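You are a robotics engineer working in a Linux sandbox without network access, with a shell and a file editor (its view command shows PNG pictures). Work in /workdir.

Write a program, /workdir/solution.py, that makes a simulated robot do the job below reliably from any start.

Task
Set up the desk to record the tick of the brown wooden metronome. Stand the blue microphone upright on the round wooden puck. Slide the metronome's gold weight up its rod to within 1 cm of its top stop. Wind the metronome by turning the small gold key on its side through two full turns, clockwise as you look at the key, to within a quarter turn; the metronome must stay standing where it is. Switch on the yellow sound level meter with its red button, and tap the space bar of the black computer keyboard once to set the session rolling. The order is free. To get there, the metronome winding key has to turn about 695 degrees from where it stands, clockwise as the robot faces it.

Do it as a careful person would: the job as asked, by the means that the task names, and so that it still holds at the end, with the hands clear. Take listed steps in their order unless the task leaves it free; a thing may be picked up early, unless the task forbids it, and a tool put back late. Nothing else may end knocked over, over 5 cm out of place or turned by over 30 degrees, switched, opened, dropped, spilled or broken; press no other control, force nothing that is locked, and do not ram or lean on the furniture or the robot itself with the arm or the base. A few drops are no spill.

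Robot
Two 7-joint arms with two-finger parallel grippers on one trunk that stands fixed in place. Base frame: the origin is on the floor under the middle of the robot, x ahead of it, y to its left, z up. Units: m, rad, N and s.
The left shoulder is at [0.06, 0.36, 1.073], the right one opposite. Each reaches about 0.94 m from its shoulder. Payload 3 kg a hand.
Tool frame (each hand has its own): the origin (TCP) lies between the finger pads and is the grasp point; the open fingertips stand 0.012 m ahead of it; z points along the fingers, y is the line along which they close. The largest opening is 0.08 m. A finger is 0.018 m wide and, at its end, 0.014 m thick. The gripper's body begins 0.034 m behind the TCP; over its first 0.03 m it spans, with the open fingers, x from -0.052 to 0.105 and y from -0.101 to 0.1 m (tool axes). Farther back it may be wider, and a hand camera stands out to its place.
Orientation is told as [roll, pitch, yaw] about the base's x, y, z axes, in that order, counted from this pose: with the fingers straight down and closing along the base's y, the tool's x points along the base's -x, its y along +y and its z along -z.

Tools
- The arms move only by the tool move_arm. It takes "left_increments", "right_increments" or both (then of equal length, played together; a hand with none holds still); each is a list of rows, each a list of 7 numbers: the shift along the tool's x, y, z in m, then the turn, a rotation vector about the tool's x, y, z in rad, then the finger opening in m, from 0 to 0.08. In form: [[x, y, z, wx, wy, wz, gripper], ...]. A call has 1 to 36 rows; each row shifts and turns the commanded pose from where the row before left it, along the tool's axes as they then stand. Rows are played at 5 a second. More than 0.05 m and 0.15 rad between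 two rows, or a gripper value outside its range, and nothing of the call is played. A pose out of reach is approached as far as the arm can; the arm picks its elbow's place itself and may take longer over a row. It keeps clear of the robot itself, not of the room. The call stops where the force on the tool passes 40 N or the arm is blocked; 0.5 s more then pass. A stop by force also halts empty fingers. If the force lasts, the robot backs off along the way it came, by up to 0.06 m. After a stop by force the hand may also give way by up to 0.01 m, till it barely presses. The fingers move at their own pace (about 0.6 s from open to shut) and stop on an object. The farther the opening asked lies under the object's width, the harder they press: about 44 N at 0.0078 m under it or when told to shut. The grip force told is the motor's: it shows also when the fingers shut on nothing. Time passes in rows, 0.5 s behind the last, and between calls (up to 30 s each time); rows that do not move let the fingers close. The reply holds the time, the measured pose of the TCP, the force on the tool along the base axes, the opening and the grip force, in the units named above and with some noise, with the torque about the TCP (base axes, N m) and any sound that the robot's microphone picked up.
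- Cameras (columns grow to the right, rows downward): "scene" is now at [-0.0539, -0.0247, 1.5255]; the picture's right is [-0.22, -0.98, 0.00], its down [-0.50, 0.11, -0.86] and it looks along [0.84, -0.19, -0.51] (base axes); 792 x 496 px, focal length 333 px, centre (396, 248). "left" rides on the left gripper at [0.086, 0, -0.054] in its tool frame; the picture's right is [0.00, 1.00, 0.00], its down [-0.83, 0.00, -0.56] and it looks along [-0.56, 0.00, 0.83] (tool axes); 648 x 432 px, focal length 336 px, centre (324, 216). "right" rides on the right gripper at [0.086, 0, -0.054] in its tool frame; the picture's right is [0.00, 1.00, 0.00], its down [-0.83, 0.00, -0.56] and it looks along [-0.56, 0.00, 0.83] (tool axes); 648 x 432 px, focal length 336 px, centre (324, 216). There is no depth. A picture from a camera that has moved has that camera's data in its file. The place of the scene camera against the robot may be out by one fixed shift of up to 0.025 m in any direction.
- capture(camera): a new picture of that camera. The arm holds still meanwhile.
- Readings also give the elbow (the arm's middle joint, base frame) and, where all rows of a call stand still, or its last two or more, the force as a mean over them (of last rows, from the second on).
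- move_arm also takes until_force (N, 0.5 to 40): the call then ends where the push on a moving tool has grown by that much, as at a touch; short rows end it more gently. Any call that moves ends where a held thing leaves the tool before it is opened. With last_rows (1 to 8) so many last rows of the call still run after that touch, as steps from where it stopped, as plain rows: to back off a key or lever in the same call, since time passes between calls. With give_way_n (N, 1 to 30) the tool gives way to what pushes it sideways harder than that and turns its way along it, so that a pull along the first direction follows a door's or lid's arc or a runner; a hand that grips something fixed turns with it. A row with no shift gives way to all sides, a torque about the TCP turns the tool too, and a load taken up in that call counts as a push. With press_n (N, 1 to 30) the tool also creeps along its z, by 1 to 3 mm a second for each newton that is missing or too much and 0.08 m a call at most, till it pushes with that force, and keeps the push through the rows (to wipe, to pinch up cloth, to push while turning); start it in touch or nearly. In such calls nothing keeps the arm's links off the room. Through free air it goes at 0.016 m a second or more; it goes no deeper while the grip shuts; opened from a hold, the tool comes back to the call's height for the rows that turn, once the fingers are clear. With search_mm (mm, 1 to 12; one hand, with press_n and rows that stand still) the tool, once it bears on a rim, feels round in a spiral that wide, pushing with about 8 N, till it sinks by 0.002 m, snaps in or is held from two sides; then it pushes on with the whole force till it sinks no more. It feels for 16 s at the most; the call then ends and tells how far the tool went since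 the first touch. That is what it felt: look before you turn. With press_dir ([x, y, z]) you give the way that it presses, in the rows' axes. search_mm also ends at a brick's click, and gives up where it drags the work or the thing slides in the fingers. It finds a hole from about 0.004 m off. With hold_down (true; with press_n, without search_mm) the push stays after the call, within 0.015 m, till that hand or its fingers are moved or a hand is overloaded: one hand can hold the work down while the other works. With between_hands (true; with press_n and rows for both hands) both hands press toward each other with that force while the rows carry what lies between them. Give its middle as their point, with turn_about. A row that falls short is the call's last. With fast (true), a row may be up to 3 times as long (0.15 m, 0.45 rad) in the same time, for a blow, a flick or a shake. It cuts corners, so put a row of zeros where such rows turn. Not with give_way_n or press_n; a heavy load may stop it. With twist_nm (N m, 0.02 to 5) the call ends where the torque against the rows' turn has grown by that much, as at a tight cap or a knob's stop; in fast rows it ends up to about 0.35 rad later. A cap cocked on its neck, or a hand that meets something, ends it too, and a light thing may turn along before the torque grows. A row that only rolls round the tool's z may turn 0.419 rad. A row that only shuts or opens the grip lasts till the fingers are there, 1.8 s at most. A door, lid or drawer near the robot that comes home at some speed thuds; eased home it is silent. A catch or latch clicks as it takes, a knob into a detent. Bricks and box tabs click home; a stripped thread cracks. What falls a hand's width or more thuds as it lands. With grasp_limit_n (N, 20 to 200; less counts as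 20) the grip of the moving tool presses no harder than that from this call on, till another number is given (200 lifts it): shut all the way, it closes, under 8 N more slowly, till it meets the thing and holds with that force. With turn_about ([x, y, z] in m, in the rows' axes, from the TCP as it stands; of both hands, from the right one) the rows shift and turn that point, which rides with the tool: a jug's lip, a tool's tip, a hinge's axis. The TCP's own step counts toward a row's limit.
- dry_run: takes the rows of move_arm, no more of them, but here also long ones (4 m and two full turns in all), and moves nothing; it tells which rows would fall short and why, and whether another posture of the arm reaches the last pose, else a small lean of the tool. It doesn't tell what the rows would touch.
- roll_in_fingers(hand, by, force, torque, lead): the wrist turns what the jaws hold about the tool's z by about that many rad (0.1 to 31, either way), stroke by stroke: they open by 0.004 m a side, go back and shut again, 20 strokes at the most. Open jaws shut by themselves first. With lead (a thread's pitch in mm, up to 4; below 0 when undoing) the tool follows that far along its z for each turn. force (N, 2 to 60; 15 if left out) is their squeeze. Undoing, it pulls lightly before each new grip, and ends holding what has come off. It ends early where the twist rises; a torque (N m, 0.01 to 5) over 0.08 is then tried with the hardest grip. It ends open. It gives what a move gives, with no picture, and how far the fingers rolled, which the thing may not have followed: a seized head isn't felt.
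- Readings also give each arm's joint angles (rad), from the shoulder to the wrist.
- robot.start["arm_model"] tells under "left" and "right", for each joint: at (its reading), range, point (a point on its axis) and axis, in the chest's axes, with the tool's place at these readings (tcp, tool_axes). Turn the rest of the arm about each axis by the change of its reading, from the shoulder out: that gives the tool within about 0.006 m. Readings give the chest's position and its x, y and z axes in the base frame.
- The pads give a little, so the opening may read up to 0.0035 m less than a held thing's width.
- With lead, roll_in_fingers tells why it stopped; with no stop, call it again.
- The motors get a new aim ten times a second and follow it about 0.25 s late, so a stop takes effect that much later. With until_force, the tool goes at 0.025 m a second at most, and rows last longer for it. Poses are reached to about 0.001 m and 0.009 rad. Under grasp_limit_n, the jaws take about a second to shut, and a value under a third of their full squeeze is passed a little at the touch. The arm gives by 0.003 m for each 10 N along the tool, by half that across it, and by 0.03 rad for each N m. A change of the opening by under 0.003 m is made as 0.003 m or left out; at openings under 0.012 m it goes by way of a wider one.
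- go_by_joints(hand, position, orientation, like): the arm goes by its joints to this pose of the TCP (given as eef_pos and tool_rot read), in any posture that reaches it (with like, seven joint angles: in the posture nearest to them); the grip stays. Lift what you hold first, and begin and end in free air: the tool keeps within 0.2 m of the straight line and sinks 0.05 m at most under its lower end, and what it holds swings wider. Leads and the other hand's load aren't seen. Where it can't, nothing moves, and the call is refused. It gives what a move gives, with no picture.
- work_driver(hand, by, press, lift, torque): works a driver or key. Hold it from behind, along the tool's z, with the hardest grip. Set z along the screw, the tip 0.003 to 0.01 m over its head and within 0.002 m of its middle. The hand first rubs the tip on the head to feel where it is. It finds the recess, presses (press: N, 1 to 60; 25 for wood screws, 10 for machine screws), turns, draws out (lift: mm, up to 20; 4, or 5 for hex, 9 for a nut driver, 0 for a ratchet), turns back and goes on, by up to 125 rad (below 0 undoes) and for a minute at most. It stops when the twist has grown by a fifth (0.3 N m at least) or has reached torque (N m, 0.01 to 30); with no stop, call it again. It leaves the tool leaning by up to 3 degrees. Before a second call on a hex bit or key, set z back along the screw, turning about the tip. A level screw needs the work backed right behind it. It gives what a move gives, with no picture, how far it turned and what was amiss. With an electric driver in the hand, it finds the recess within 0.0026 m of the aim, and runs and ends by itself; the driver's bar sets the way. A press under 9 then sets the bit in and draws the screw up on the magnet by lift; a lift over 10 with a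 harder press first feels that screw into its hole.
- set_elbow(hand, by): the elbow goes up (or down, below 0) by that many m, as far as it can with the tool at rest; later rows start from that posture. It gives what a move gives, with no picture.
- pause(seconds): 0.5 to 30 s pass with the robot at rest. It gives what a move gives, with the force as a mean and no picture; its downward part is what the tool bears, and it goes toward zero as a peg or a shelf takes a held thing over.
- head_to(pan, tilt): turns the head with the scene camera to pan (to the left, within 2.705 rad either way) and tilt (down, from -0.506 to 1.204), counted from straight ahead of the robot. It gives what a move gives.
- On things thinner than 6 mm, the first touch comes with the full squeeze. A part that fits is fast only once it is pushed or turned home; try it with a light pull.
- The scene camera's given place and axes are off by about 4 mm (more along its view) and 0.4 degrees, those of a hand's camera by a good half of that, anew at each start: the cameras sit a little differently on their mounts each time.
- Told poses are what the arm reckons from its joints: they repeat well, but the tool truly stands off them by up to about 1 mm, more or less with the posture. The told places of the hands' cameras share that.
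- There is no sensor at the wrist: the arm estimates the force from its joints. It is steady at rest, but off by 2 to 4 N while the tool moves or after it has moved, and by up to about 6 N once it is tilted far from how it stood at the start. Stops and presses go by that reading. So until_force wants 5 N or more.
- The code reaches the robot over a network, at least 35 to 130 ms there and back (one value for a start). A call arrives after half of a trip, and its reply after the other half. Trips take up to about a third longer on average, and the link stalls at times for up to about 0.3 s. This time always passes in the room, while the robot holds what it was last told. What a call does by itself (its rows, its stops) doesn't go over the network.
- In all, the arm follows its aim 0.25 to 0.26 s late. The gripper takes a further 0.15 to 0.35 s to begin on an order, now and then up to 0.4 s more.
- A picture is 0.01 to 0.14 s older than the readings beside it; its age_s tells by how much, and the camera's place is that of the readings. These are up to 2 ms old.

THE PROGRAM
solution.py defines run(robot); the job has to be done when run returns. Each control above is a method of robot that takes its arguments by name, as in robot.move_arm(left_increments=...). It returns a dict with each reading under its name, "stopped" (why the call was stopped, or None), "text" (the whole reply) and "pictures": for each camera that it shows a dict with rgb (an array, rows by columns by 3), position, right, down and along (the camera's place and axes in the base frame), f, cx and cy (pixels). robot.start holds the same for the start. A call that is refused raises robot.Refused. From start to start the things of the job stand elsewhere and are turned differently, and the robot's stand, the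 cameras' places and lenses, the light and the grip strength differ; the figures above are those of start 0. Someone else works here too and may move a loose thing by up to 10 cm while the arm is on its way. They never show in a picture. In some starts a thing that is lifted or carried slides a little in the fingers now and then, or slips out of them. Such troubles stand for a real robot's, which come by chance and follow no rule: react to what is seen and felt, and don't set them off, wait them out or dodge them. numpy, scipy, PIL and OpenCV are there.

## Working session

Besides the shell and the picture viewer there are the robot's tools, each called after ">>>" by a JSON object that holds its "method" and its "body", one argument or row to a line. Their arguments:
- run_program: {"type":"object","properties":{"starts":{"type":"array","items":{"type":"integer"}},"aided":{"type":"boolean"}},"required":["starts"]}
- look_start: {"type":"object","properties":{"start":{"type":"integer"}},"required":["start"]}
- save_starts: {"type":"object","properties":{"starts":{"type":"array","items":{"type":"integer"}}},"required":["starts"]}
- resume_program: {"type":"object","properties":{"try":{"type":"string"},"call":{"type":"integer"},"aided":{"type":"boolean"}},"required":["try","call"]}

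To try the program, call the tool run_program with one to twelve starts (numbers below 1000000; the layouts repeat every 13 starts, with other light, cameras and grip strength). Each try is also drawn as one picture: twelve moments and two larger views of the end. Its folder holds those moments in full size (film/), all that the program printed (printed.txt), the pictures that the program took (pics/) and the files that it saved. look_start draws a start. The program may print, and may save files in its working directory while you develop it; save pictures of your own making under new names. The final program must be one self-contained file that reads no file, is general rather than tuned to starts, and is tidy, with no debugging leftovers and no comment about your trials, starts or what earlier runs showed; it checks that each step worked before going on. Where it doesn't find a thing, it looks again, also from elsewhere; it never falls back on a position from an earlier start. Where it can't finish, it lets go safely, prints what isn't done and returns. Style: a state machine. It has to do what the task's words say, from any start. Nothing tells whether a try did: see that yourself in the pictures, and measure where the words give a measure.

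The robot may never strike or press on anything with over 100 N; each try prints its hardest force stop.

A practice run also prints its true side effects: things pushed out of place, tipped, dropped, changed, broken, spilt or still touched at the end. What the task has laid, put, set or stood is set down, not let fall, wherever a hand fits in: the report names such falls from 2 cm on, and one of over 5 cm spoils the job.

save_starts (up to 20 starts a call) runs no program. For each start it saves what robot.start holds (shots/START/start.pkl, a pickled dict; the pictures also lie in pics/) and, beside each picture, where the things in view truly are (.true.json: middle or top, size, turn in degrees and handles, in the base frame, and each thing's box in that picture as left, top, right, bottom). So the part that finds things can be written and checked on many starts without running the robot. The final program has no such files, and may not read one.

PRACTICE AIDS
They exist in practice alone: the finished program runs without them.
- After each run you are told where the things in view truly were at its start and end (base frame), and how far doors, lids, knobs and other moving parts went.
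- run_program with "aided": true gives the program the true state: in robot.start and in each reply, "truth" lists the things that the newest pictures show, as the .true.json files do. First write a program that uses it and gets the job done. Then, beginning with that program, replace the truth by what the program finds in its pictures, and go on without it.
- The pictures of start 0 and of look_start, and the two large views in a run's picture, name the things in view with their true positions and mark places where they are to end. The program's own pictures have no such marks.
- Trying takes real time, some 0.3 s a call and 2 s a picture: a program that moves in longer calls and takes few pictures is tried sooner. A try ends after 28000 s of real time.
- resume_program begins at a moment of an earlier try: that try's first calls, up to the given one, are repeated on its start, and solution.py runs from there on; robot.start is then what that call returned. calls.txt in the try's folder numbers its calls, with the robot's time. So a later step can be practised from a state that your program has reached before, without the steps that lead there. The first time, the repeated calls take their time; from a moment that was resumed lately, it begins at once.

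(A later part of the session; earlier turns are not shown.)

View /workdir/v/a.png

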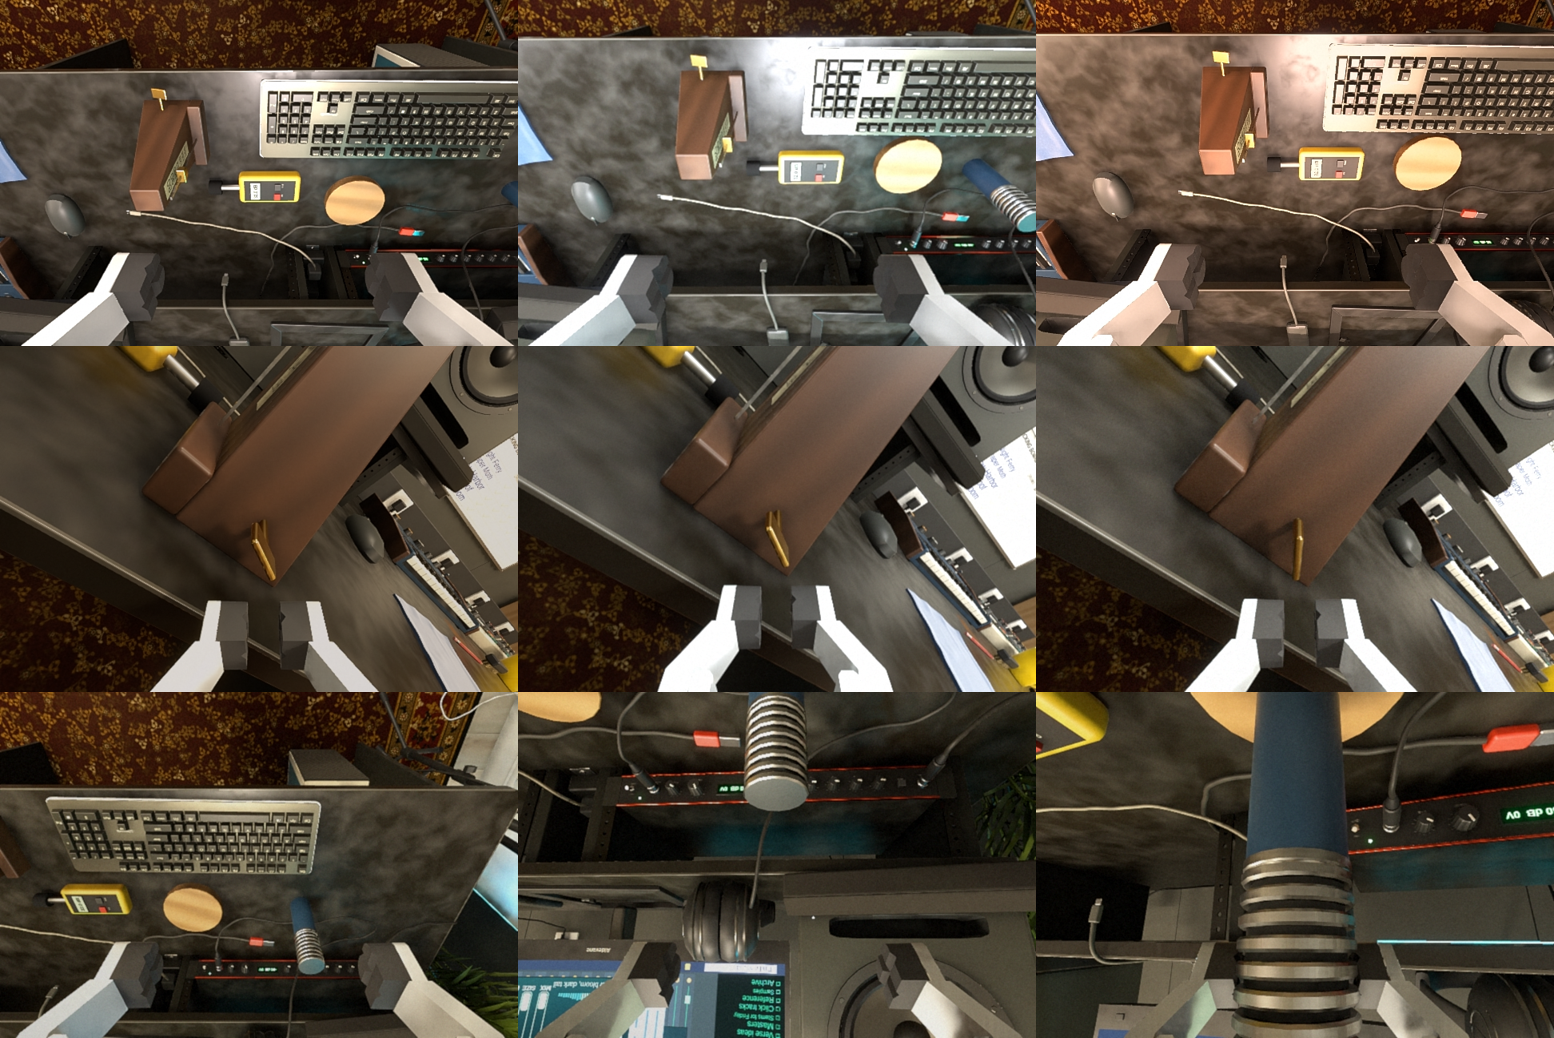

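```bash
cd /workdir/dev; ls -la; wc -l p*.py; cat build.sh; cat p1.py
```

```text
total 184
drwxr-xr-x 2 agent agent  4096 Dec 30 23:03 .
drwxr-xr-x 9 agent agent  4096 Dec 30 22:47 ..
-rwxr-xr-x 1 agent agent   292 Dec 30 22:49 build.sh
-rw-r--r-- 1 agent agent  2366 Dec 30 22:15 cal1.py
-rw-r--r-- 1 agent agent  3242 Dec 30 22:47 data.py
-rw-r--r-- 1 agent agent  1260 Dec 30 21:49 e1.py
-rw-r--r-- 1 agent agent  1682 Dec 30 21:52 e2.py
-rw-r--r-- 1 agent agent  3032 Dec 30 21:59 e3.py
-rw-r--r-- 1 agent agent  1976 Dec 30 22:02 e4.py
-rw-r--r-- 1 agent agent  1833 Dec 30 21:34 kin.py
-rw-r--r-- 1 agent agent  2952 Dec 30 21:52 lib0.py
-rw-r--r-- 1 agent agent   402 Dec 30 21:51 mont.py
-rw-r--r-- 1 agent agent 10009 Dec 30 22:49 mounts.pkl
-rw-r--r-- 1 agent agent 13598 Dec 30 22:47 p1.py
-rw-r--r-- 1 agent agent  1970 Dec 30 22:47 p2.py
-rw-r--r-- 1 agent agent 13163 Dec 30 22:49 p3.py
-rw-r--r-- 1 agent agent  6118 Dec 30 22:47 p4.py
-rw-r--r-- 1 agent agent 16665 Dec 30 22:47 p5.py
-rwxr-xr-x 1 agent agent   169 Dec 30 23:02 show.sh
-rw-r--r-- 1 agent agent  1242 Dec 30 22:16 t1.py
-rw-r--r-- 1 agent agent  1197 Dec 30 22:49 t10.py
-rw-r--r-- 1 agent agent   782 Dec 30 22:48 t11.py
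-rw-r--r-- 1 agent agent   444 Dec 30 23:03 t12.py
-rw-r--r-- 1 agent agent   897 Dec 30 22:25 t2.py
-rw-r--r-- 1 agent agent  1215 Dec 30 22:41 t3.py
-rw-r--r-- 1 agent agent  1037 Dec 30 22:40 t4.py
-rw-r--r-- 1 agent agent   801 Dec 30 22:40 t5.py
-rw-r--r-- 1 agent agent   467 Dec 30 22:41 t6.py
-rw-r--r-- 1 agent agent   543 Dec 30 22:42 t7.py
-rw-r--r-- 1 agent agent   853 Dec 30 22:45 t8.py
-rw-r--r-- 1 agent agent   769 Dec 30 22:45 t9.py
-rw-r--r-- 1 agent agent  3951 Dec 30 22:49 tail.py
-rw-r--r-- 1 agent agent  1629 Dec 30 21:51 u.py
  308 p1.py
   42 p2.py
  285 p3.py
  135 p4.py
  359 p5.py
 1129 total
#!/bin/sh
# build.sh dev|final
cd /workdir/dev
if [ "$1" = final ]; then cat p[0-9].py | grep -v 'DBG' > ../solution.py; else cat p[0-9].py tail.py > ../solution.py; fi
[ "$1" = fallback ] && echo "FALLBACK=True" >> ../solution.py
python3 -m py_compile ../solution.py && wc -l ../solution.py
"""Set up the desk for recording the metronome.

The right hand switches on the level meter, raises the metronome's weight and
winds its key. The left hand stands the microphone on the puck and taps the
space bar. Things are found by colour in the hand cameras' pictures and then
measured by fitting their known shapes to the edges in those pictures.
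"""
import warnings
from collections import namedtuple

import cv2
import numpy as np
from scipy import ndimage
from scipy.optimize import least_squares, minimize
from scipy.spatial import ConvexHull
from scipy.spatial.transform import Rotation

# ------------------------------------------------------------------ geometry

X, Y, UP = np.eye(3)
DESK = 0.76
WORKSPACE = ((0.45, 1.05), (-0.7, 0.7))


def unit(v):
    return np.asarray(v, float) / np.linalg.norm(v)


def turn(axis, angle):
    return Rotation.from_rotvec(np.asarray(axis) * angle).as_matrix()


def frame(z, x):
    """Tool axes with the fingers along z and the camera on the side of x."""
    z = unit(z)
    x = unit(x - z * np.dot(x, z))
    return np.column_stack([x, np.cross(z, x), z])


def heading(angle):
    return np.array([np.cos(angle), np.sin(angle), 0.0])


def bearing(v):
    return float(np.arctan2(v[1], v[0]))


def wrap(angle, period=2 * np.pi):
    return (angle + period / 2) % period - period / 2


def span(a, b):
    """Horizontal distance between two points."""
    return float(np.hypot(a[0] - b[0], a[1] - b[1]))


def place(pose, points):
    """Points of a thing's own frame in the base frame; pose is x, y, z, yaw."""
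    return np.asarray(points) @ turn(UP, pose[3]).T + pose[:3]


def box(xs, ys, zs):
    return np.array([[x, y, z] for z in zs for y in ys for x in xs], float)


def disc(radius, z, corners=24):
    a = np.linspace(0, 2 * np.pi, corners, endpoint=False)
    return np.column_stack([radius * np.cos(a), radius * np.sin(a), np.full(corners, z)])


def border(xs, ys, z=0.0, count=10):
    """Points round a rectangle."""
    return np.vstack([box(np.linspace(*xs, count), ys, (z,)), box(xs, np.linspace(*ys, count), (z,))])


def drum(radius, low, high):
    return np.vstack([disc(radius, low), disc(radius, high)])


# -------------------------------------------------------------------- vision

# A convex piece of a thing: its corners, the colour direction in which it
# stands out from its surroundings (None: any), and the radius of its rounding.
Part = namedtuple("Part", "corners tint rounding", defaults=(None, 0.0))


class View:
    """A picture with its camera's place and axes (right, down, along)."""

    def __init__(self, picture, eye, axes, hidden=()):
        self.rgb = picture["rgb"].astype(np.float32)
        self.eye, self.axes, self.f = eye, axes, picture["f"]
        self.centre = np.array([picture["cx"], picture["cy"]]) - 0.5
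        self.size = self.rgb.shape[:2]
        self.free = ~self.cover(hidden)

    def depth(self, points):
        return np.maximum((np.asarray(points) - self.eye) @ self.axes[:, 2], 0.005)

    def project(self, points):
        across = (np.asarray(points) - self.eye) @ self.axes[:, :2]
        return self.centre + self.f * across / self.depth(points)[..., None]

    def on_plane(self, pixel, point, normal=UP):
        """Where the ray through a pixel meets a plane."""
        ray = self.axes @ np.append((pixel - self.centre) / self.f, 1.0)
        return self.eye + ray * np.dot(point - self.eye, normal) / np.dot(ray, normal)

    def sees(self, pixels):
        u, v = np.moveaxis(np.round(pixels).astype(int), -1, 0)
        inside = (u > 1) & (v > 1) & (u < self.size[1] - 2) & (v < self.size[0] - 2)
        return inside & self.free[v * inside, u * inside]

    def read(self, pixels, image=None):
        """Values of the picture, or of an image of its size, at these pixels."""
        image = self.rgb if image is None else image.astype(np.float32)
        grid = np.asarray(pixels, np.float32).reshape(-1, pixels.shape[-2], 2)
        values = cv2.remap(image, grid, None, cv2.INTER_LINEAR, borderMode=cv2.BORDER_REPLICATE)
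        return values.reshape(pixels.shape[:-1] + image.shape[2:])

    def cover(self, parts):
        """The pixels that these parts cover."""
        mask = np.zeros(self.size, np.uint8)
        for part in parts:
            pixels = np.clip(self.project(part.corners), -2000, 2000)
            cv2.fillConvexPoly(mask, cv2.convexHull(np.int32(pixels * 16)), 1, shift=4)
        return mask > 0


def blocked(eye, points, part):
    """Which points lie behind or inside a part, seen from the eye."""
    planes = ConvexHull(part.corners, qhull_options="QJ").equations
    start = planes[:, :3] @ eye + planes[:, 3] - part.rounding
    slope = (points - eye) @ planes[:, :3].T + 1e-12
    cross = -start / slope
    enter = np.where(slope < 0, cross, 0.0).max(1)
    leave = np.where(slope > 0, cross, np.inf).min(1)
    return (enter < leave) & (enter < 0.99)


class Outline:
    """Points along the visible outlines of some parts, and the edges near them."""

    def __init__(self, view, parts, reach):
        self.view = view
        picks, offset = [], 0
        for part in parts:
            picks.append(self.trace(part, [other for other in parts if other is not part], offset))
            offset += len(part.corners)
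        self.first, self.second, self.share, self.normals, self.tints, self.owner = (
            np.concatenate(column) for column in zip(*picks))
        self.rounding = np.concatenate([np.full(len(p.corners), p.rounding) for p in parts])[self.first]
        self.found = np.zeros(len(self.first), bool)
        self.edges = np.zeros((len(self.first), 2))
        if len(self.first):
            self.search(self.pixels(parts), reach)

    def trace(self, part, others, offset):
        view = self.view
        pixels = view.project(part.corners)
        ring = cv2.convexHull(pixels.astype(np.float32), returnPoints=False)[:, 0]
        following = np.roll(ring, -1)
        sides = pixels[following] - pixels[ring]
        lengths = np.linalg.norm(sides, axis=1) + 1e-9
        ends = np.cumsum(lengths)
        stations = np.linspace(0, ends[-1], int(np.clip(ends[-1] / 3, 12, 240)), endpoint=False) + 0.1
        side = np.minimum(np.searchsorted(ends, stations), len(ring) - 1)
        share = 1 - (ends[side] - stations) / lengths[side]
        first, second = ring[side], following[side]
        points = part.corners[first] + (part.corners[second] - part.corners[first]) * share[:, None]
        normals = sides[side][:, ::-1] * [1, -1] / lengths[side, None]
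        spots = view.project(points) + normals * (part.rounding * view.f / view.depth(points))[:, None]
        keep = view.sees(spots)
        for other in others:
            if other.tint is not None and other.tint == part.tint:
                keep &= view.read((spots + 2 * normals)[None], view.cover([other]))[0] < 0.1
            else:
                keep &= ~blocked(view.eye, points, other)
        tints = np.tile(part.tint or (0.0, 0.0, 0.0), (keep.sum(), 1))
        return (first[keep] + offset, second[keep] + offset, share[keep], normals[keep], tints,
                np.full(keep.sum(), offset))

    def pixels(self, parts):
        corners = np.vstack([part.corners for part in parts])
        points = corners[self.first] + (corners[self.second] - corners[self.first]) * self.share[:, None]
        swell = self.rounding * self.view.f / self.view.depth(points)
        return self.view.project(points) + self.normals * swell[:, None]

    def search(self, spots, reach):
        """Find the best colour step across the outline within reach pixels."""
        steps = np.arange(-reach - 1.5, reach + 1.51, 0.5)
        grid = spots[:, None] + steps[:, None] * self.normals[:, None]
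        along = (self.normals[:, ::-1] * [1, -1])[:, None]
        profile = sum(self.view.read(grid + k * along) for k in (-1.2, 0, 1.2)) / 3
        fall = profile[:, :-4] - profile[:, 4:]
        steps = steps[2:-2]
        strength = np.where(self.tints.any(1)[:, None], np.einsum("nsc,nc->ns", fall, self.tints),
                            np.linalg.norm(fall, axis=2) / 2)
        before, here, after = strength[:, :-2], strength[:, 1:-1], strength[:, 2:]
        peaks = np.where((here >= before) & (here > after), here, 0.0)
        best = np.argmax(np.sqrt(np.maximum(peaks, 0)) * np.exp(-0.5 * (steps[1:-1] / reach) ** 2), axis=1)
        at = np.arange(len(best)), best
        self.found = peaks[at] > 4.0
        bend = np.minimum(before[at] - 2 * here[at] + after[at], -1e-6)
        shift = steps[1:-1][best] + 0.25 * np.clip((before[at] - after[at]) / bend, -1, 1)
        self.edges = spots + shift[:, None] * self.normals

    def misses(self, parts):
        """How far each outline point lies from its edge, in pixels."""
        return np.sum((self.pixels(parts) - self.edges) * self.normals, axis=1)

    def hits(self, parts):
        return self.found & (np.abs(self.misses(parts)) < 1.2)


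def fit(views, shape, guess, spread, reaches=(8, 4, 2.5, 2)):
    """Fit shape(values) to the pictures' edges, starting from a guess that is good
    to about spread. Gives the values and the share of the outline that matches."""
    guess, spread = np.asarray(guess, float), np.asarray(spread, float)
    scaled = np.zeros(len(guess))
    for reach in reaches:
        outlines = [Outline(view, shape(guess + scaled * spread), reach) for view in views]

        def errors(trial):
            parts = shape(guess + trial * spread)
            misses = np.concatenate([o.misses(parts)[o.found] for o in outlines])
            return np.concatenate([0.5 * misses / (1 + (4 * misses / reach) ** 2) ** 0.35, trial])

        scaled = least_squares(errors, scaled, max_nfev=12, ftol=1e-4).x
    values = guess + scaled * spread
    hits = np.concatenate([o.hits(shape(values)) for o in outlines])
    return values, float(hits.sum() / max(len(hits), 20))


def blobs(view, mask, least):
    """The connected patches of a mask that have at least so many pixels."""
    count, labels, stats, centres = cv2.connectedComponentsWithStats(np.uint8(mask & view.free))
    order = 1 + np.argsort(-stats[1:count, cv2.CC_STAT_AREA])
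    return [(labels == k, centres[k]) for k in order[:10] if stats[k, cv2.CC_STAT_AREA] >= least]


def overlap(view, patch, parts):
    """How well a patch agrees with the parts that have the first part's colour."""
    drawn = view.cover([p for p in parts if p.tint == parts[0].tint]) & view.free
    drawn &= ~view.cover([p for p in parts if p.tint != parts[0].tint])
    return np.count_nonzero(drawn & patch) / max(np.count_nonzero(drawn | patch), 1)


def match(view, patch, shape, guesses, steps):
    """The values with which shape(values) covers a patch best, and how well."""
    guess = np.array(max(guesses, key=lambda g: overlap(view, patch, shape(np.array(g)))))
    if overlap(view, patch, shape(guess)) < 0.3:
        return guess, 0.0
    simplex = guess + np.vstack([np.zeros(len(steps)), np.diag(steps)])
    best = minimize(lambda values: -overlap(view, patch, shape(values)), guess, method="Nelder-Mead",
                    options={"initial_simplex": simplex, "xatol": 1e-3, "fatol": 2e-3, "maxfev": 120})
    return best.x, -best.fun


def shade(view, image, parts):
    """The mean of an image of the picture's size over what these parts cover."""
    covered = view.cover(parts) & view.free
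    return float(image[covered].sum() / max(covered.sum(), 1))


def colours(view, blur=1.0):
    """Hue in degrees, saturation (0 to 1) and value of each pixel, with the desk made grey."""
    rgb = cv2.GaussianBlur(view.rgb, (0, 0), blur)
    sample = rgb[::4, ::4][view.free[::4, ::4]]
    high, low = sample.max(1), sample.min(1)
    dull = sample[(high > 25) & (high < 190) & (low > 0.55 * high)]
    if len(dull) > 50:
        rgb = rgb / np.median(dull / dull.mean(1, keepdims=True), axis=0)
    hue, saturation, value = cv2.split(cv2.cvtColor(rgb, cv2.COLOR_RGB2HSV))
    return np.where(hue > 300, hue - 360, hue), saturation, value


def scan(view, image, level, marks, yaws):
    """Where on a level a flat pattern matches an image of the picture's size best.
    Each mark of the pattern is x, y and a weight. Gives the pose and its score."""
    cell = 0.002
    xs, ys = (np.arange(low, high, cell) for low, high in WORKSPACE)
    pixels = view.project(np.stack(np.broadcast_arrays(xs[:, None], ys, level), axis=-1))
    flat = cv2.GaussianBlur(view.read(pixels, image) * view.sees(pixels), (0, 0), 0.8)
    best = (None, -np.inf)
    for yaw in yaws:
        cells = np.round(marks[:, :2] @ turn(UP, yaw)[:2, :2].T / cell).astype(int)
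        half = np.abs(cells).max(0)
        kernel = np.zeros(2 * half + 1, np.float32)
        np.add.at(kernel, tuple((cells + half).T), marks[:, 2])
        scores = cv2.filter2D(flat, -1, kernel, borderType=cv2.BORDER_CONSTANT)
        i, j = np.unravel_index(np.argmax(scores), scores.shape)
        if scores[i, j] > best[1]:
            best = (np.array([xs[i], ys[j], level, yaw]), float(scores[i, j]))
    return best


def pattern(plus, minus):
    """Marks that score the mean over one set of points less that over another."""
    return np.vstack([np.column_stack([points[:, :2], np.full(len(points), sign / len(points))])
                      for points, sign in ((plus, 1), (minus, -1))])


def tidy(mask, close=3, drop=3):
    mask = cv2.morphologyEx(np.uint8(mask), cv2.MORPH_CLOSE, np.ones((close, close), np.uint8))
    return cv2.morphologyEx(mask, cv2.MORPH_OPEN, np.ones((drop, drop), np.uint8)) > 0
```

```bash
cd /workdir/dev; cat p2.py p3.py
```

```text
# ------------------------------------------------------------------- gripper

DOWN = frame(-UP, -X)
WIDE = 0.08
BRIGHT = (0.33, 0.33, 0.33)
# A finger in the tool frame, y counted from its pad: the two white faces that
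# the hand camera sees, and the room that the whole finger takes.
FINGER_FACES = (
    np.array([[0.009, 0.0138, 0.0101], [0.009, 0.0087, 0.0104], [0.009, 0.0089, -0.005],
              [0.009, 0.0139, -0.005]]),
    np.array([[0.009, 0.0152, -0.005], [0.009, 0.0077, -0.005], [-0.009, 0.0076, -0.0051],
              [-0.009, 0.0114, -0.0125], [0.009, 0.0236, -0.0175]]))
FINGER_ROOM = (
    box((-0.010, 0.010), (-0.002, 0.015), (-0.007, 0.012)),
    np.vstack([box((-0.010, 0.010), (0.006, 0.017), (-0.004,)), box((-0.012, 0.012), (0.018, 0.037), (-0.034,))]))


def finger_parts(pieces, opening, tcp=np.zeros(3), axes=np.eye(3)):
    return [Part(((piece + [0, opening / 2, 0]) * [1, side, 1]) @ axes.T + tcp, BRIGHT)
            for side in (1, -1) for piece in pieces]


def measure_mount(picture, eye, axes, opening):
    """A hand camera's true place and axes in the tool frame, from the rough ones
    and where it sees its own fingers; and the share of their outline that matches."""
    view = View(picture, eye, axes)
    faces = finger_parts(FINGER_FACES, opening)

    def corrected(error):
        return eye + axes @ error[:3], axes @ Rotation.from_rotvec(error[3:]).as_matrix()

    def shape(error):
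        true_eye, true_axes = corrected(error)
        return [face._replace(corners=(face.corners - true_eye) @ true_axes @ axes.T + eye) for face in faces]

    spread = [0.002, 0.002, 0.003] + [0.003] * 3
    rough = [fit([view], shape, [0, down, along, 0, 0, 0], spread, (14, 8, 4, 2))
             for down, along in ((0, 0), (0, 0.005), (0, -0.005), (0.003, 0), (-0.003, 0))]
    error, share = fit([view], shape, max(rough, key=lambda r: r[1])[0] * [1, 1, 1, 0, 0, 0], spread, (3, 2, 2))
    return corrected(error), share


# -------------------------------------------------------------------- things
#
# Every finder takes a view and gives the thing's pose, or None.

BROWN, GOLD, BLUE = (0.9, -0.4, -0.5), (0.4, 0.35, -0.45), (-0.7, 0.0, 0.7)
RED, DARK = (0.7, -0.35, -0.35), (-0.4, -0.4, 0.1)


def placed(pose, parts):
    return [part._replace(corners=place(pose, part.corners)) for part in parts]


# The metronome's frame: origin under the key's axis, which runs along x with the
# key at -x; the rod stands before the face at +y.
METRONOME = (
    Part(np.vstack([box((-0.0525, 0.0525), (-0.0395, 0.038), (0.002,)),
                    box((-0.014, 0.014), (0.006, 0.038), (0.198,))]), BROWN, 0.002),
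    Part(box((-0.0525, 0.0525), (0.038, 0.058), (0.002, 0.034)), BROWN, 0.002))
SCALE_CARD = Part(box((-0.011, 0.011), (0.0402, 0.0405), (0.066, 0.185)), BRIGHT)
ROD_PIVOT = np.array([0.0, 0.051, 0.042])
WEIGHT = np.vstack([box((-half, half), (-0.005, 0.005), (z,)) for half, z in ((0.0095, 0.008), (0.0056, -0.007))])
WEIGHT_TOP_STOP = 0.134
KEY_AXIS = np.array([0.0, 0.0, 0.03])
KEY_WING = box((-0.0825, -0.068), (-0.013, 0.013), (-0.0015, 0.0015))
KEY_STEM = drum(0.002, -0.068, -0.049)[:, ::-1]
POSE_SPREAD = (0.004, 0.004, 0.0015, 0.04)


def weight_part(pose, swing, height):
    """The weight at a height along the rod, which leans by swing."""
    return Part(place(pose, (WEIGHT + height * UP) @ turn(Y, swing).T + ROD_PIVOT), GOLD)


def key_parts(pose, angle):
    return [Part(place(pose, piece @ turn(X, angle).T + KEY_AXIS), GOLD) for piece in (KEY_WING, KEY_STEM)]


def gold_mask(view):
    hue, saturation, value = colours(view, 0.8)
    red, green, blue = np.moveaxis(view.rgb, 2, 0)
    glinting = (red > 235) & (green > 215) & (blue < green - 15)
    return (hue > 37) & (hue < 60) & (saturation > 0.42) & (value > 25) | glinting


def find_metronome(view):
    hue, saturation, value = colours(view)
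    brown = tidy((hue > 2) & (hue < 32) & (saturation > 0.2) & (value > 18), 3, 5)
    gold = gold_mask(view)

    def shape(values):
        return placed(np.insert(values, 2, DESK), METRONOME)

    best = (None, 0.0)
    for patch, centre in blobs(view, brown, 500):
        filled = ndimage.binary_fill_holes(tidy(patch, 15, 1))
        middle = view.on_plane(centre, (DESK + 0.09) * UP)
        for yaw in np.arange(4) * np.pi / 2:
            guesses = [(*(middle - 0.015 * heading(a + np.pi / 2))[:2], a) for a in yaw + np.array([-0.5, 0, 0.5])]
            values, covered = match(view, filled, shape, guesses, (0.01, 0.01, 0.2))
            if covered > 0.65:
                values, share = fit([view], shape, values, (0.005, 0.005, 0.08), (5, 3, 2))
                pose = np.insert(values, 2, DESK)
                key = shade(view, gold, key_parts(pose, 0.0))
                if share > 0.4 and key > 0.1 and covered + share + key > best[1]:
                    best = (pose, covered + share + key)
                    DBG.update(covered=covered, share=share, key=key)
    return best[0]


def find_weight(view, pose):
    """The metronome's pose, the rod's swing and the weight's height along the rod."""
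    pose, _ = fit([view], lambda p: placed(p, METRONOME + (SCALE_CARD,)), pose, POSE_SPREAD, (12, 6, 3))
    sweep = Part(place(pose, box((-0.03, 0.03), (0.05,), (0.08, 0.19))))
    best = (None, 0.45)
    for patch, centre in blobs(view, tidy(gold_mask(view) & view.cover([sweep]), 5, 3), 60):
        offset = view.on_plane(centre, place(pose, ROD_PIVOT), turn(UP, pose[3]) @ Y) - place(pose, ROD_PIVOT)
        guess = (np.arctan2(offset @ heading(pose[3]), offset[2]), np.linalg.norm(offset))
        found = match(view, patch, lambda v: [weight_part(pose, *v)], [guess], (0.02, 0.002))
        best = max(best, found, key=lambda r: r[1])
    if best[0] is None:
        return None

    def shape(values):
        return placed(values[:4], METRONOME + (SCALE_CARD,)) + [weight_part(values[:4], *values[4:])]

    values, share = fit([view], shape, [*pose, *best[0]], POSE_SPREAD + (0.02, 0.002), (4, 3, 2))
    DBG.update(covered=best[1], share=share)
    return (values[:4], *values[4:]) if share > 0.35 else None


def find_key(views, pose):
    """The metronome's pose and the angle of the key's wing from level, within half a turn."""
    pose, _ = fit(views, lambda p: placed(p, METRONOME), pose, POSE_SPREAD, (16, 8, 4, 3))
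    sweep = Part(place(pose, drum(0.017, -0.086, -0.049)[:, ::-1] + KEY_AXIS))
    patches = [tidy(gold_mask(view), 3, 2) & view.cover([sweep]) & view.free for view in views]
    covered, angle = max((np.mean([overlap(view, patch, key_parts(pose, a)) for view, patch in zip(views, patches)]), a)
                         for a in np.radians(np.arange(0, 180, 4)))

    def shape(values):
        return placed(values[:4], METRONOME) + key_parts(values[:4], values[4])

    values, share = fit(views, shape, [*pose, angle], POSE_SPREAD + (0.1,), (4, 3, 2))
    DBG.update(covered=covered, share=share)
    return (values[:4], values[4]) if covered > 0.3 and share > 0.35 else None


# The level meter's frame: origin on top of the red button, the display at -y.
METER_PLATE = Part(box((-0.0365, 0.0125), (-0.063, 0.035), (-0.0045,)), DARK)
METER_BUTTON = Part(box((-0.007, 0.007), (-0.006, 0.006), (-0.004, 0.0)), RED)
METER_RIM = pattern(border((-0.0395, 0.0155), (-0.0665, 0.0385)),
                    np.vstack([border((-0.031, 0.007), (-0.058, 0.030)), border((-0.052, 0.028), (-0.079, 0.051))]))
BUTTON_HEIGHT = 0.034


def redness(view, points):
    red, green, _ = view.read(view.project(points)[None])[0].mean(0)
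    return (red - green) / (red + green + 1)


def find_meter(view):
    hue, saturation, value = colours(view, 0.7)
    yellow = (hue > 35) & (hue < 70) & (saturation > 0.35) & (value > 70)
    rim = yellow | (view.rgb[..., :2].min(2) > 200)
    pose, score = scan(view, rim, DESK + BUTTON_HEIGHT - 0.005, METER_RIM, np.radians(np.arange(0, 180, 4)))
    if score < 0.4:
        return None
    pose[2] = DESK + BUTTON_HEIGHT
    opposite = np.append(place(pose, (-0.024, -0.028, 0)), pose[3] + np.pi)
    pose = max(pose, opposite, key=lambda p: redness(view, place(p, disc(0.003, 0))))

    def shape(values):
        return placed(values, (METER_PLATE, METER_BUTTON))

    pose, share = fit([view], shape, pose, (0.003, 0.003, 0.001, 0.05), (5, 3, 2))
    red = redness(view, place(pose, disc(0.003, 0))) - redness(view, place(pose, disc(0.003, 0) - 0.024 * X))
    return pose if share > 0.5 and red > 0.04 else None


def display_glow(view, meter):
    """How much brighter the meter's display is than the plate beside it."""
    def brightness(ys):
        points = place(meter, box(np.linspace(-0.028, 0.005, 12), ys, (-0.004,)))
        return np.percentile(view.read(view.project(points)[None])[..., 1], 70)

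    return brightness(np.linspace(-0.049, -0.035, 6)) / (brightness((-0.024, -0.02)) + 1)


# The puck's frame: origin in the middle of its top.
PUCK_RADIUS, PUCK_HEIGHT = 0.06, 0.02
PUCK_RIM = pattern(np.vstack([disc(PUCK_RADIUS - 0.005, 0, 48), disc(PUCK_RADIUS - 0.02, 0)]),
                   disc(PUCK_RADIUS + 0.007, 0, 48))


def find_puck(view):
    red, _, blue = np.moveaxis(view.rgb, 2, 0)
    pale_wood = np.clip((red - 2 * np.maximum(blue - red, 0) - 70) / 130, 0, 1)
    pose, score = scan(view, pale_wood, DESK + PUCK_HEIGHT, PUCK_RIM, (0.0,))

    def shape(values):
        return [Part(disc(PUCK_RADIUS, 0, 36) + [*values, pose[2]], BRIGHT)]

    values, share = fit([view], shape, pose[:2], (0.004, 0.004), (6, 4, 3))
    DBG.update(score=score,share=share)
    return np.append(values, pose[2]) if score > 0.25 and share > 0.35 else None


# The keyboard's frame: origin on top of the space bar, x toward the further rows.
# Each row lists its keys' widths from the left, with the gaps as negative widths.
KEY_PITCH, KEY_HEIGHT = 0.0187, 0.03
KEY_ROWS = {
    0: [1.25] * 3 + [6.25] + [1.25] * 4 + [-0.25, 1, 1, 1, -0.25, 2, 1],
    1: [2.25] + [1] * 10 + [2.75, -1.25, 1, -1.25, 1, 1, 1],
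    2: [1.75] + [1] * 11 + [2.25, -3.5, 1, 1, 1],
    3: [1.5] + [1] * 12 + [1.5, -0.25, 1, 1, 1, -0.25, 1, 1, 1],
    4: [1] * 13 + [2, -0.25, 1, 1, 1, -0.25, 1, 1, 1, 1],
    5.25: [1, -1] + [1] * 4 + [-0.5] + [1] * 4 + [-0.5] + [1] * 4 + [-0.25, 1, 1, 1]}
KEYS = [(row * KEY_PITCH, (6.875 - end) * KEY_PITCH, (6.875 - end + width) * KEY_PITCH)
        for row, widths in KEY_ROWS.items() for width, end in zip(widths, np.cumsum(np.abs(widths))) if width > 0]
KEYBOARD_EXTENT = ((-0.025, 0.12), (-0.305, 0.14))


def key_points(ahead):
    """Points across all key tops, so far ahead of their middles."""
    return np.vstack([box((x + ahead,), np.arange(right + 0.0063, left - 0.005, 0.006), (0,)) for x, right, left in KEYS])


def find_keyboard(view):
    """The keys' tops are brighter than their flanks, with or without glare."""
    white = np.log(view.rgb.min(2) + 12)
    relief = np.tanh(3 * (white - cv2.GaussianBlur(white, (0, 0), 0.005 * view.f / (view.eye[2] - DESK))))
    flanks = np.vstack([box((x - 0.002, x + 0.002), (right + 0.002, left - 0.002), (0,)) for x, right, left in KEYS])
    marks = pattern(np.vstack([key_points(-0.004), key_points(0.003)]), np.vstack([key_points(-0.0085), flanks]))
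    pose, score = scan(view, relief, DESK + KEY_HEIGHT, marks, np.radians(np.arange(-45, 45, 0.75)))
    brinks = pattern(key_points(-0.005), key_points(-0.008))

    def shifted(change):
        return pose + [0.001 * change[0], 0, 0, 0.005 * change[1]]

    def mismatch(change):
        pixels = view.project(place(shifted(change), brinks * [1, 1, 0]))
        return -np.sum(view.read(pixels[None], relief)[0] * view.sees(pixels) * brinks[:, 2])

    change = minimize(mismatch, np.zeros(2), method="Nelder-Mead",
                      options={"initial_simplex": np.vstack([np.zeros(2), np.eye(2)]), "xatol": 0.05}).x
    DBG.update(score=score, change=change)
    return shifted(change) if score > 0.2 else None


# The microphone: the middle of its foot, and the direction from there to its head.
Microphone = namedtuple("Microphone", "foot axis")
MIC_RADIUS, MIC_BODY, MIC_HEIGHT = 0.021, 0.089, 0.151


def mic_parts(mic):
    axes = frame(mic.axis, np.array([0.6, 0.5, 0.4]))
    return [Part(drum(MIC_RADIUS - 0.001, 0, MIC_BODY) @ axes.T + mic.foot, BLUE),
            Part(drum(MIC_RADIUS, MIC_BODY, MIC_HEIGHT) @ axes.T + mic.foot, BRIGHT)]


def standing(values, level=DESK):
    return Microphone(np.array([*values, level]), UP)


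def lying(values):
    axis = heading(values[2])
    return Microphone(np.array([*values[:2], DESK + MIC_RADIUS]) - axis * MIC_BODY / 2, axis)


def blue_mask(view):
    hue, saturation, value = colours(view)
    return tidy((hue > 195) & (hue < 250) & (saturation > 0.25) & (value > 20), 5, 3)


def find_microphone(view):
    """The microphone on the desk, standing or lying."""
    best = (None, 0.0)
    for patch, centre in blobs(view, blue_mask(view), 120):
        tries = [(standing, [view.on_plane(centre, (DESK + z) * UP)[:2] for z in (0.02, 0.045)], (0.005, 0.005))]
        middle = view.on_plane(centre, (DESK + MIC_RADIUS) * UP)[:2]
        tries += [(lying, [(*middle, a + half) for a in np.arange(0, np.pi, 0.26)], (0.005, 0.005, 0.15))
                  for half in (0, np.pi)]
        for posture, guesses, steps in tries:
            def shape(values):
                return mic_parts(posture(values))

            values, covered = match(view, patch, shape, guesses, steps)
            if covered > 0.55:
                values, share = fit([view], shape, values, steps, (6, 4, 3))
                if share > 0.4 and covered + share > best[1]:
                    best = (posture(values), covered + share)
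                    DBG.update(covered=covered, share=share)
    return best[0]


def confirm_microphone(view, mic):
    """The microphone standing near where it is expected, whatever light tints it."""
    def shape(values):
        return [part._replace(tint=None) for part in mic_parts(standing(values, mic.foot[2]))]

    values, share = fit([view], shape, mic.foot[:2], (0.005, 0.005), (10, 5, 3))
    DBG.update(share=share)
    return standing(values, mic.foot[2]) if share > 0.5 else None


def find_held_microphone(view, mic, tcp, axes):
    """The microphone in the fingers, where it may have slid and tilted since it was mic."""
    def moved(values):
        slide, shift, tilt = values
        swing = turn(axes[:, 1], tilt)
        offset = mic.foot - tcp - slide * mic.axis + shift * np.cross(axes[:, 1], mic.axis)
        return Microphone(tcp + swing @ offset, swing @ mic.axis)

    def shape(values):
        return mic_parts(moved(values))

    steps = (0.003, 0.002, 0.04)
    guesses = [np.zeros(3)]
    for patch, _ in blobs(view, blue_mask(view), 800)[:1]:
        trials = [(slide, 0, tilt) for slide in (0, 0.01, 0.02) for tilt in (-0.3, -0.15, 0, 0.15, 0.3)]
        guesses.append(match(view, patch, shape, trials, steps)[0])
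    values, share = max((fit([view], shape, guess, steps, (8, 4, 3)) for guess in guesses), key=lambda r: r[1])
    DBG.update(share=share, values=values)
    return moved(values) if share > 0.35 else None
```

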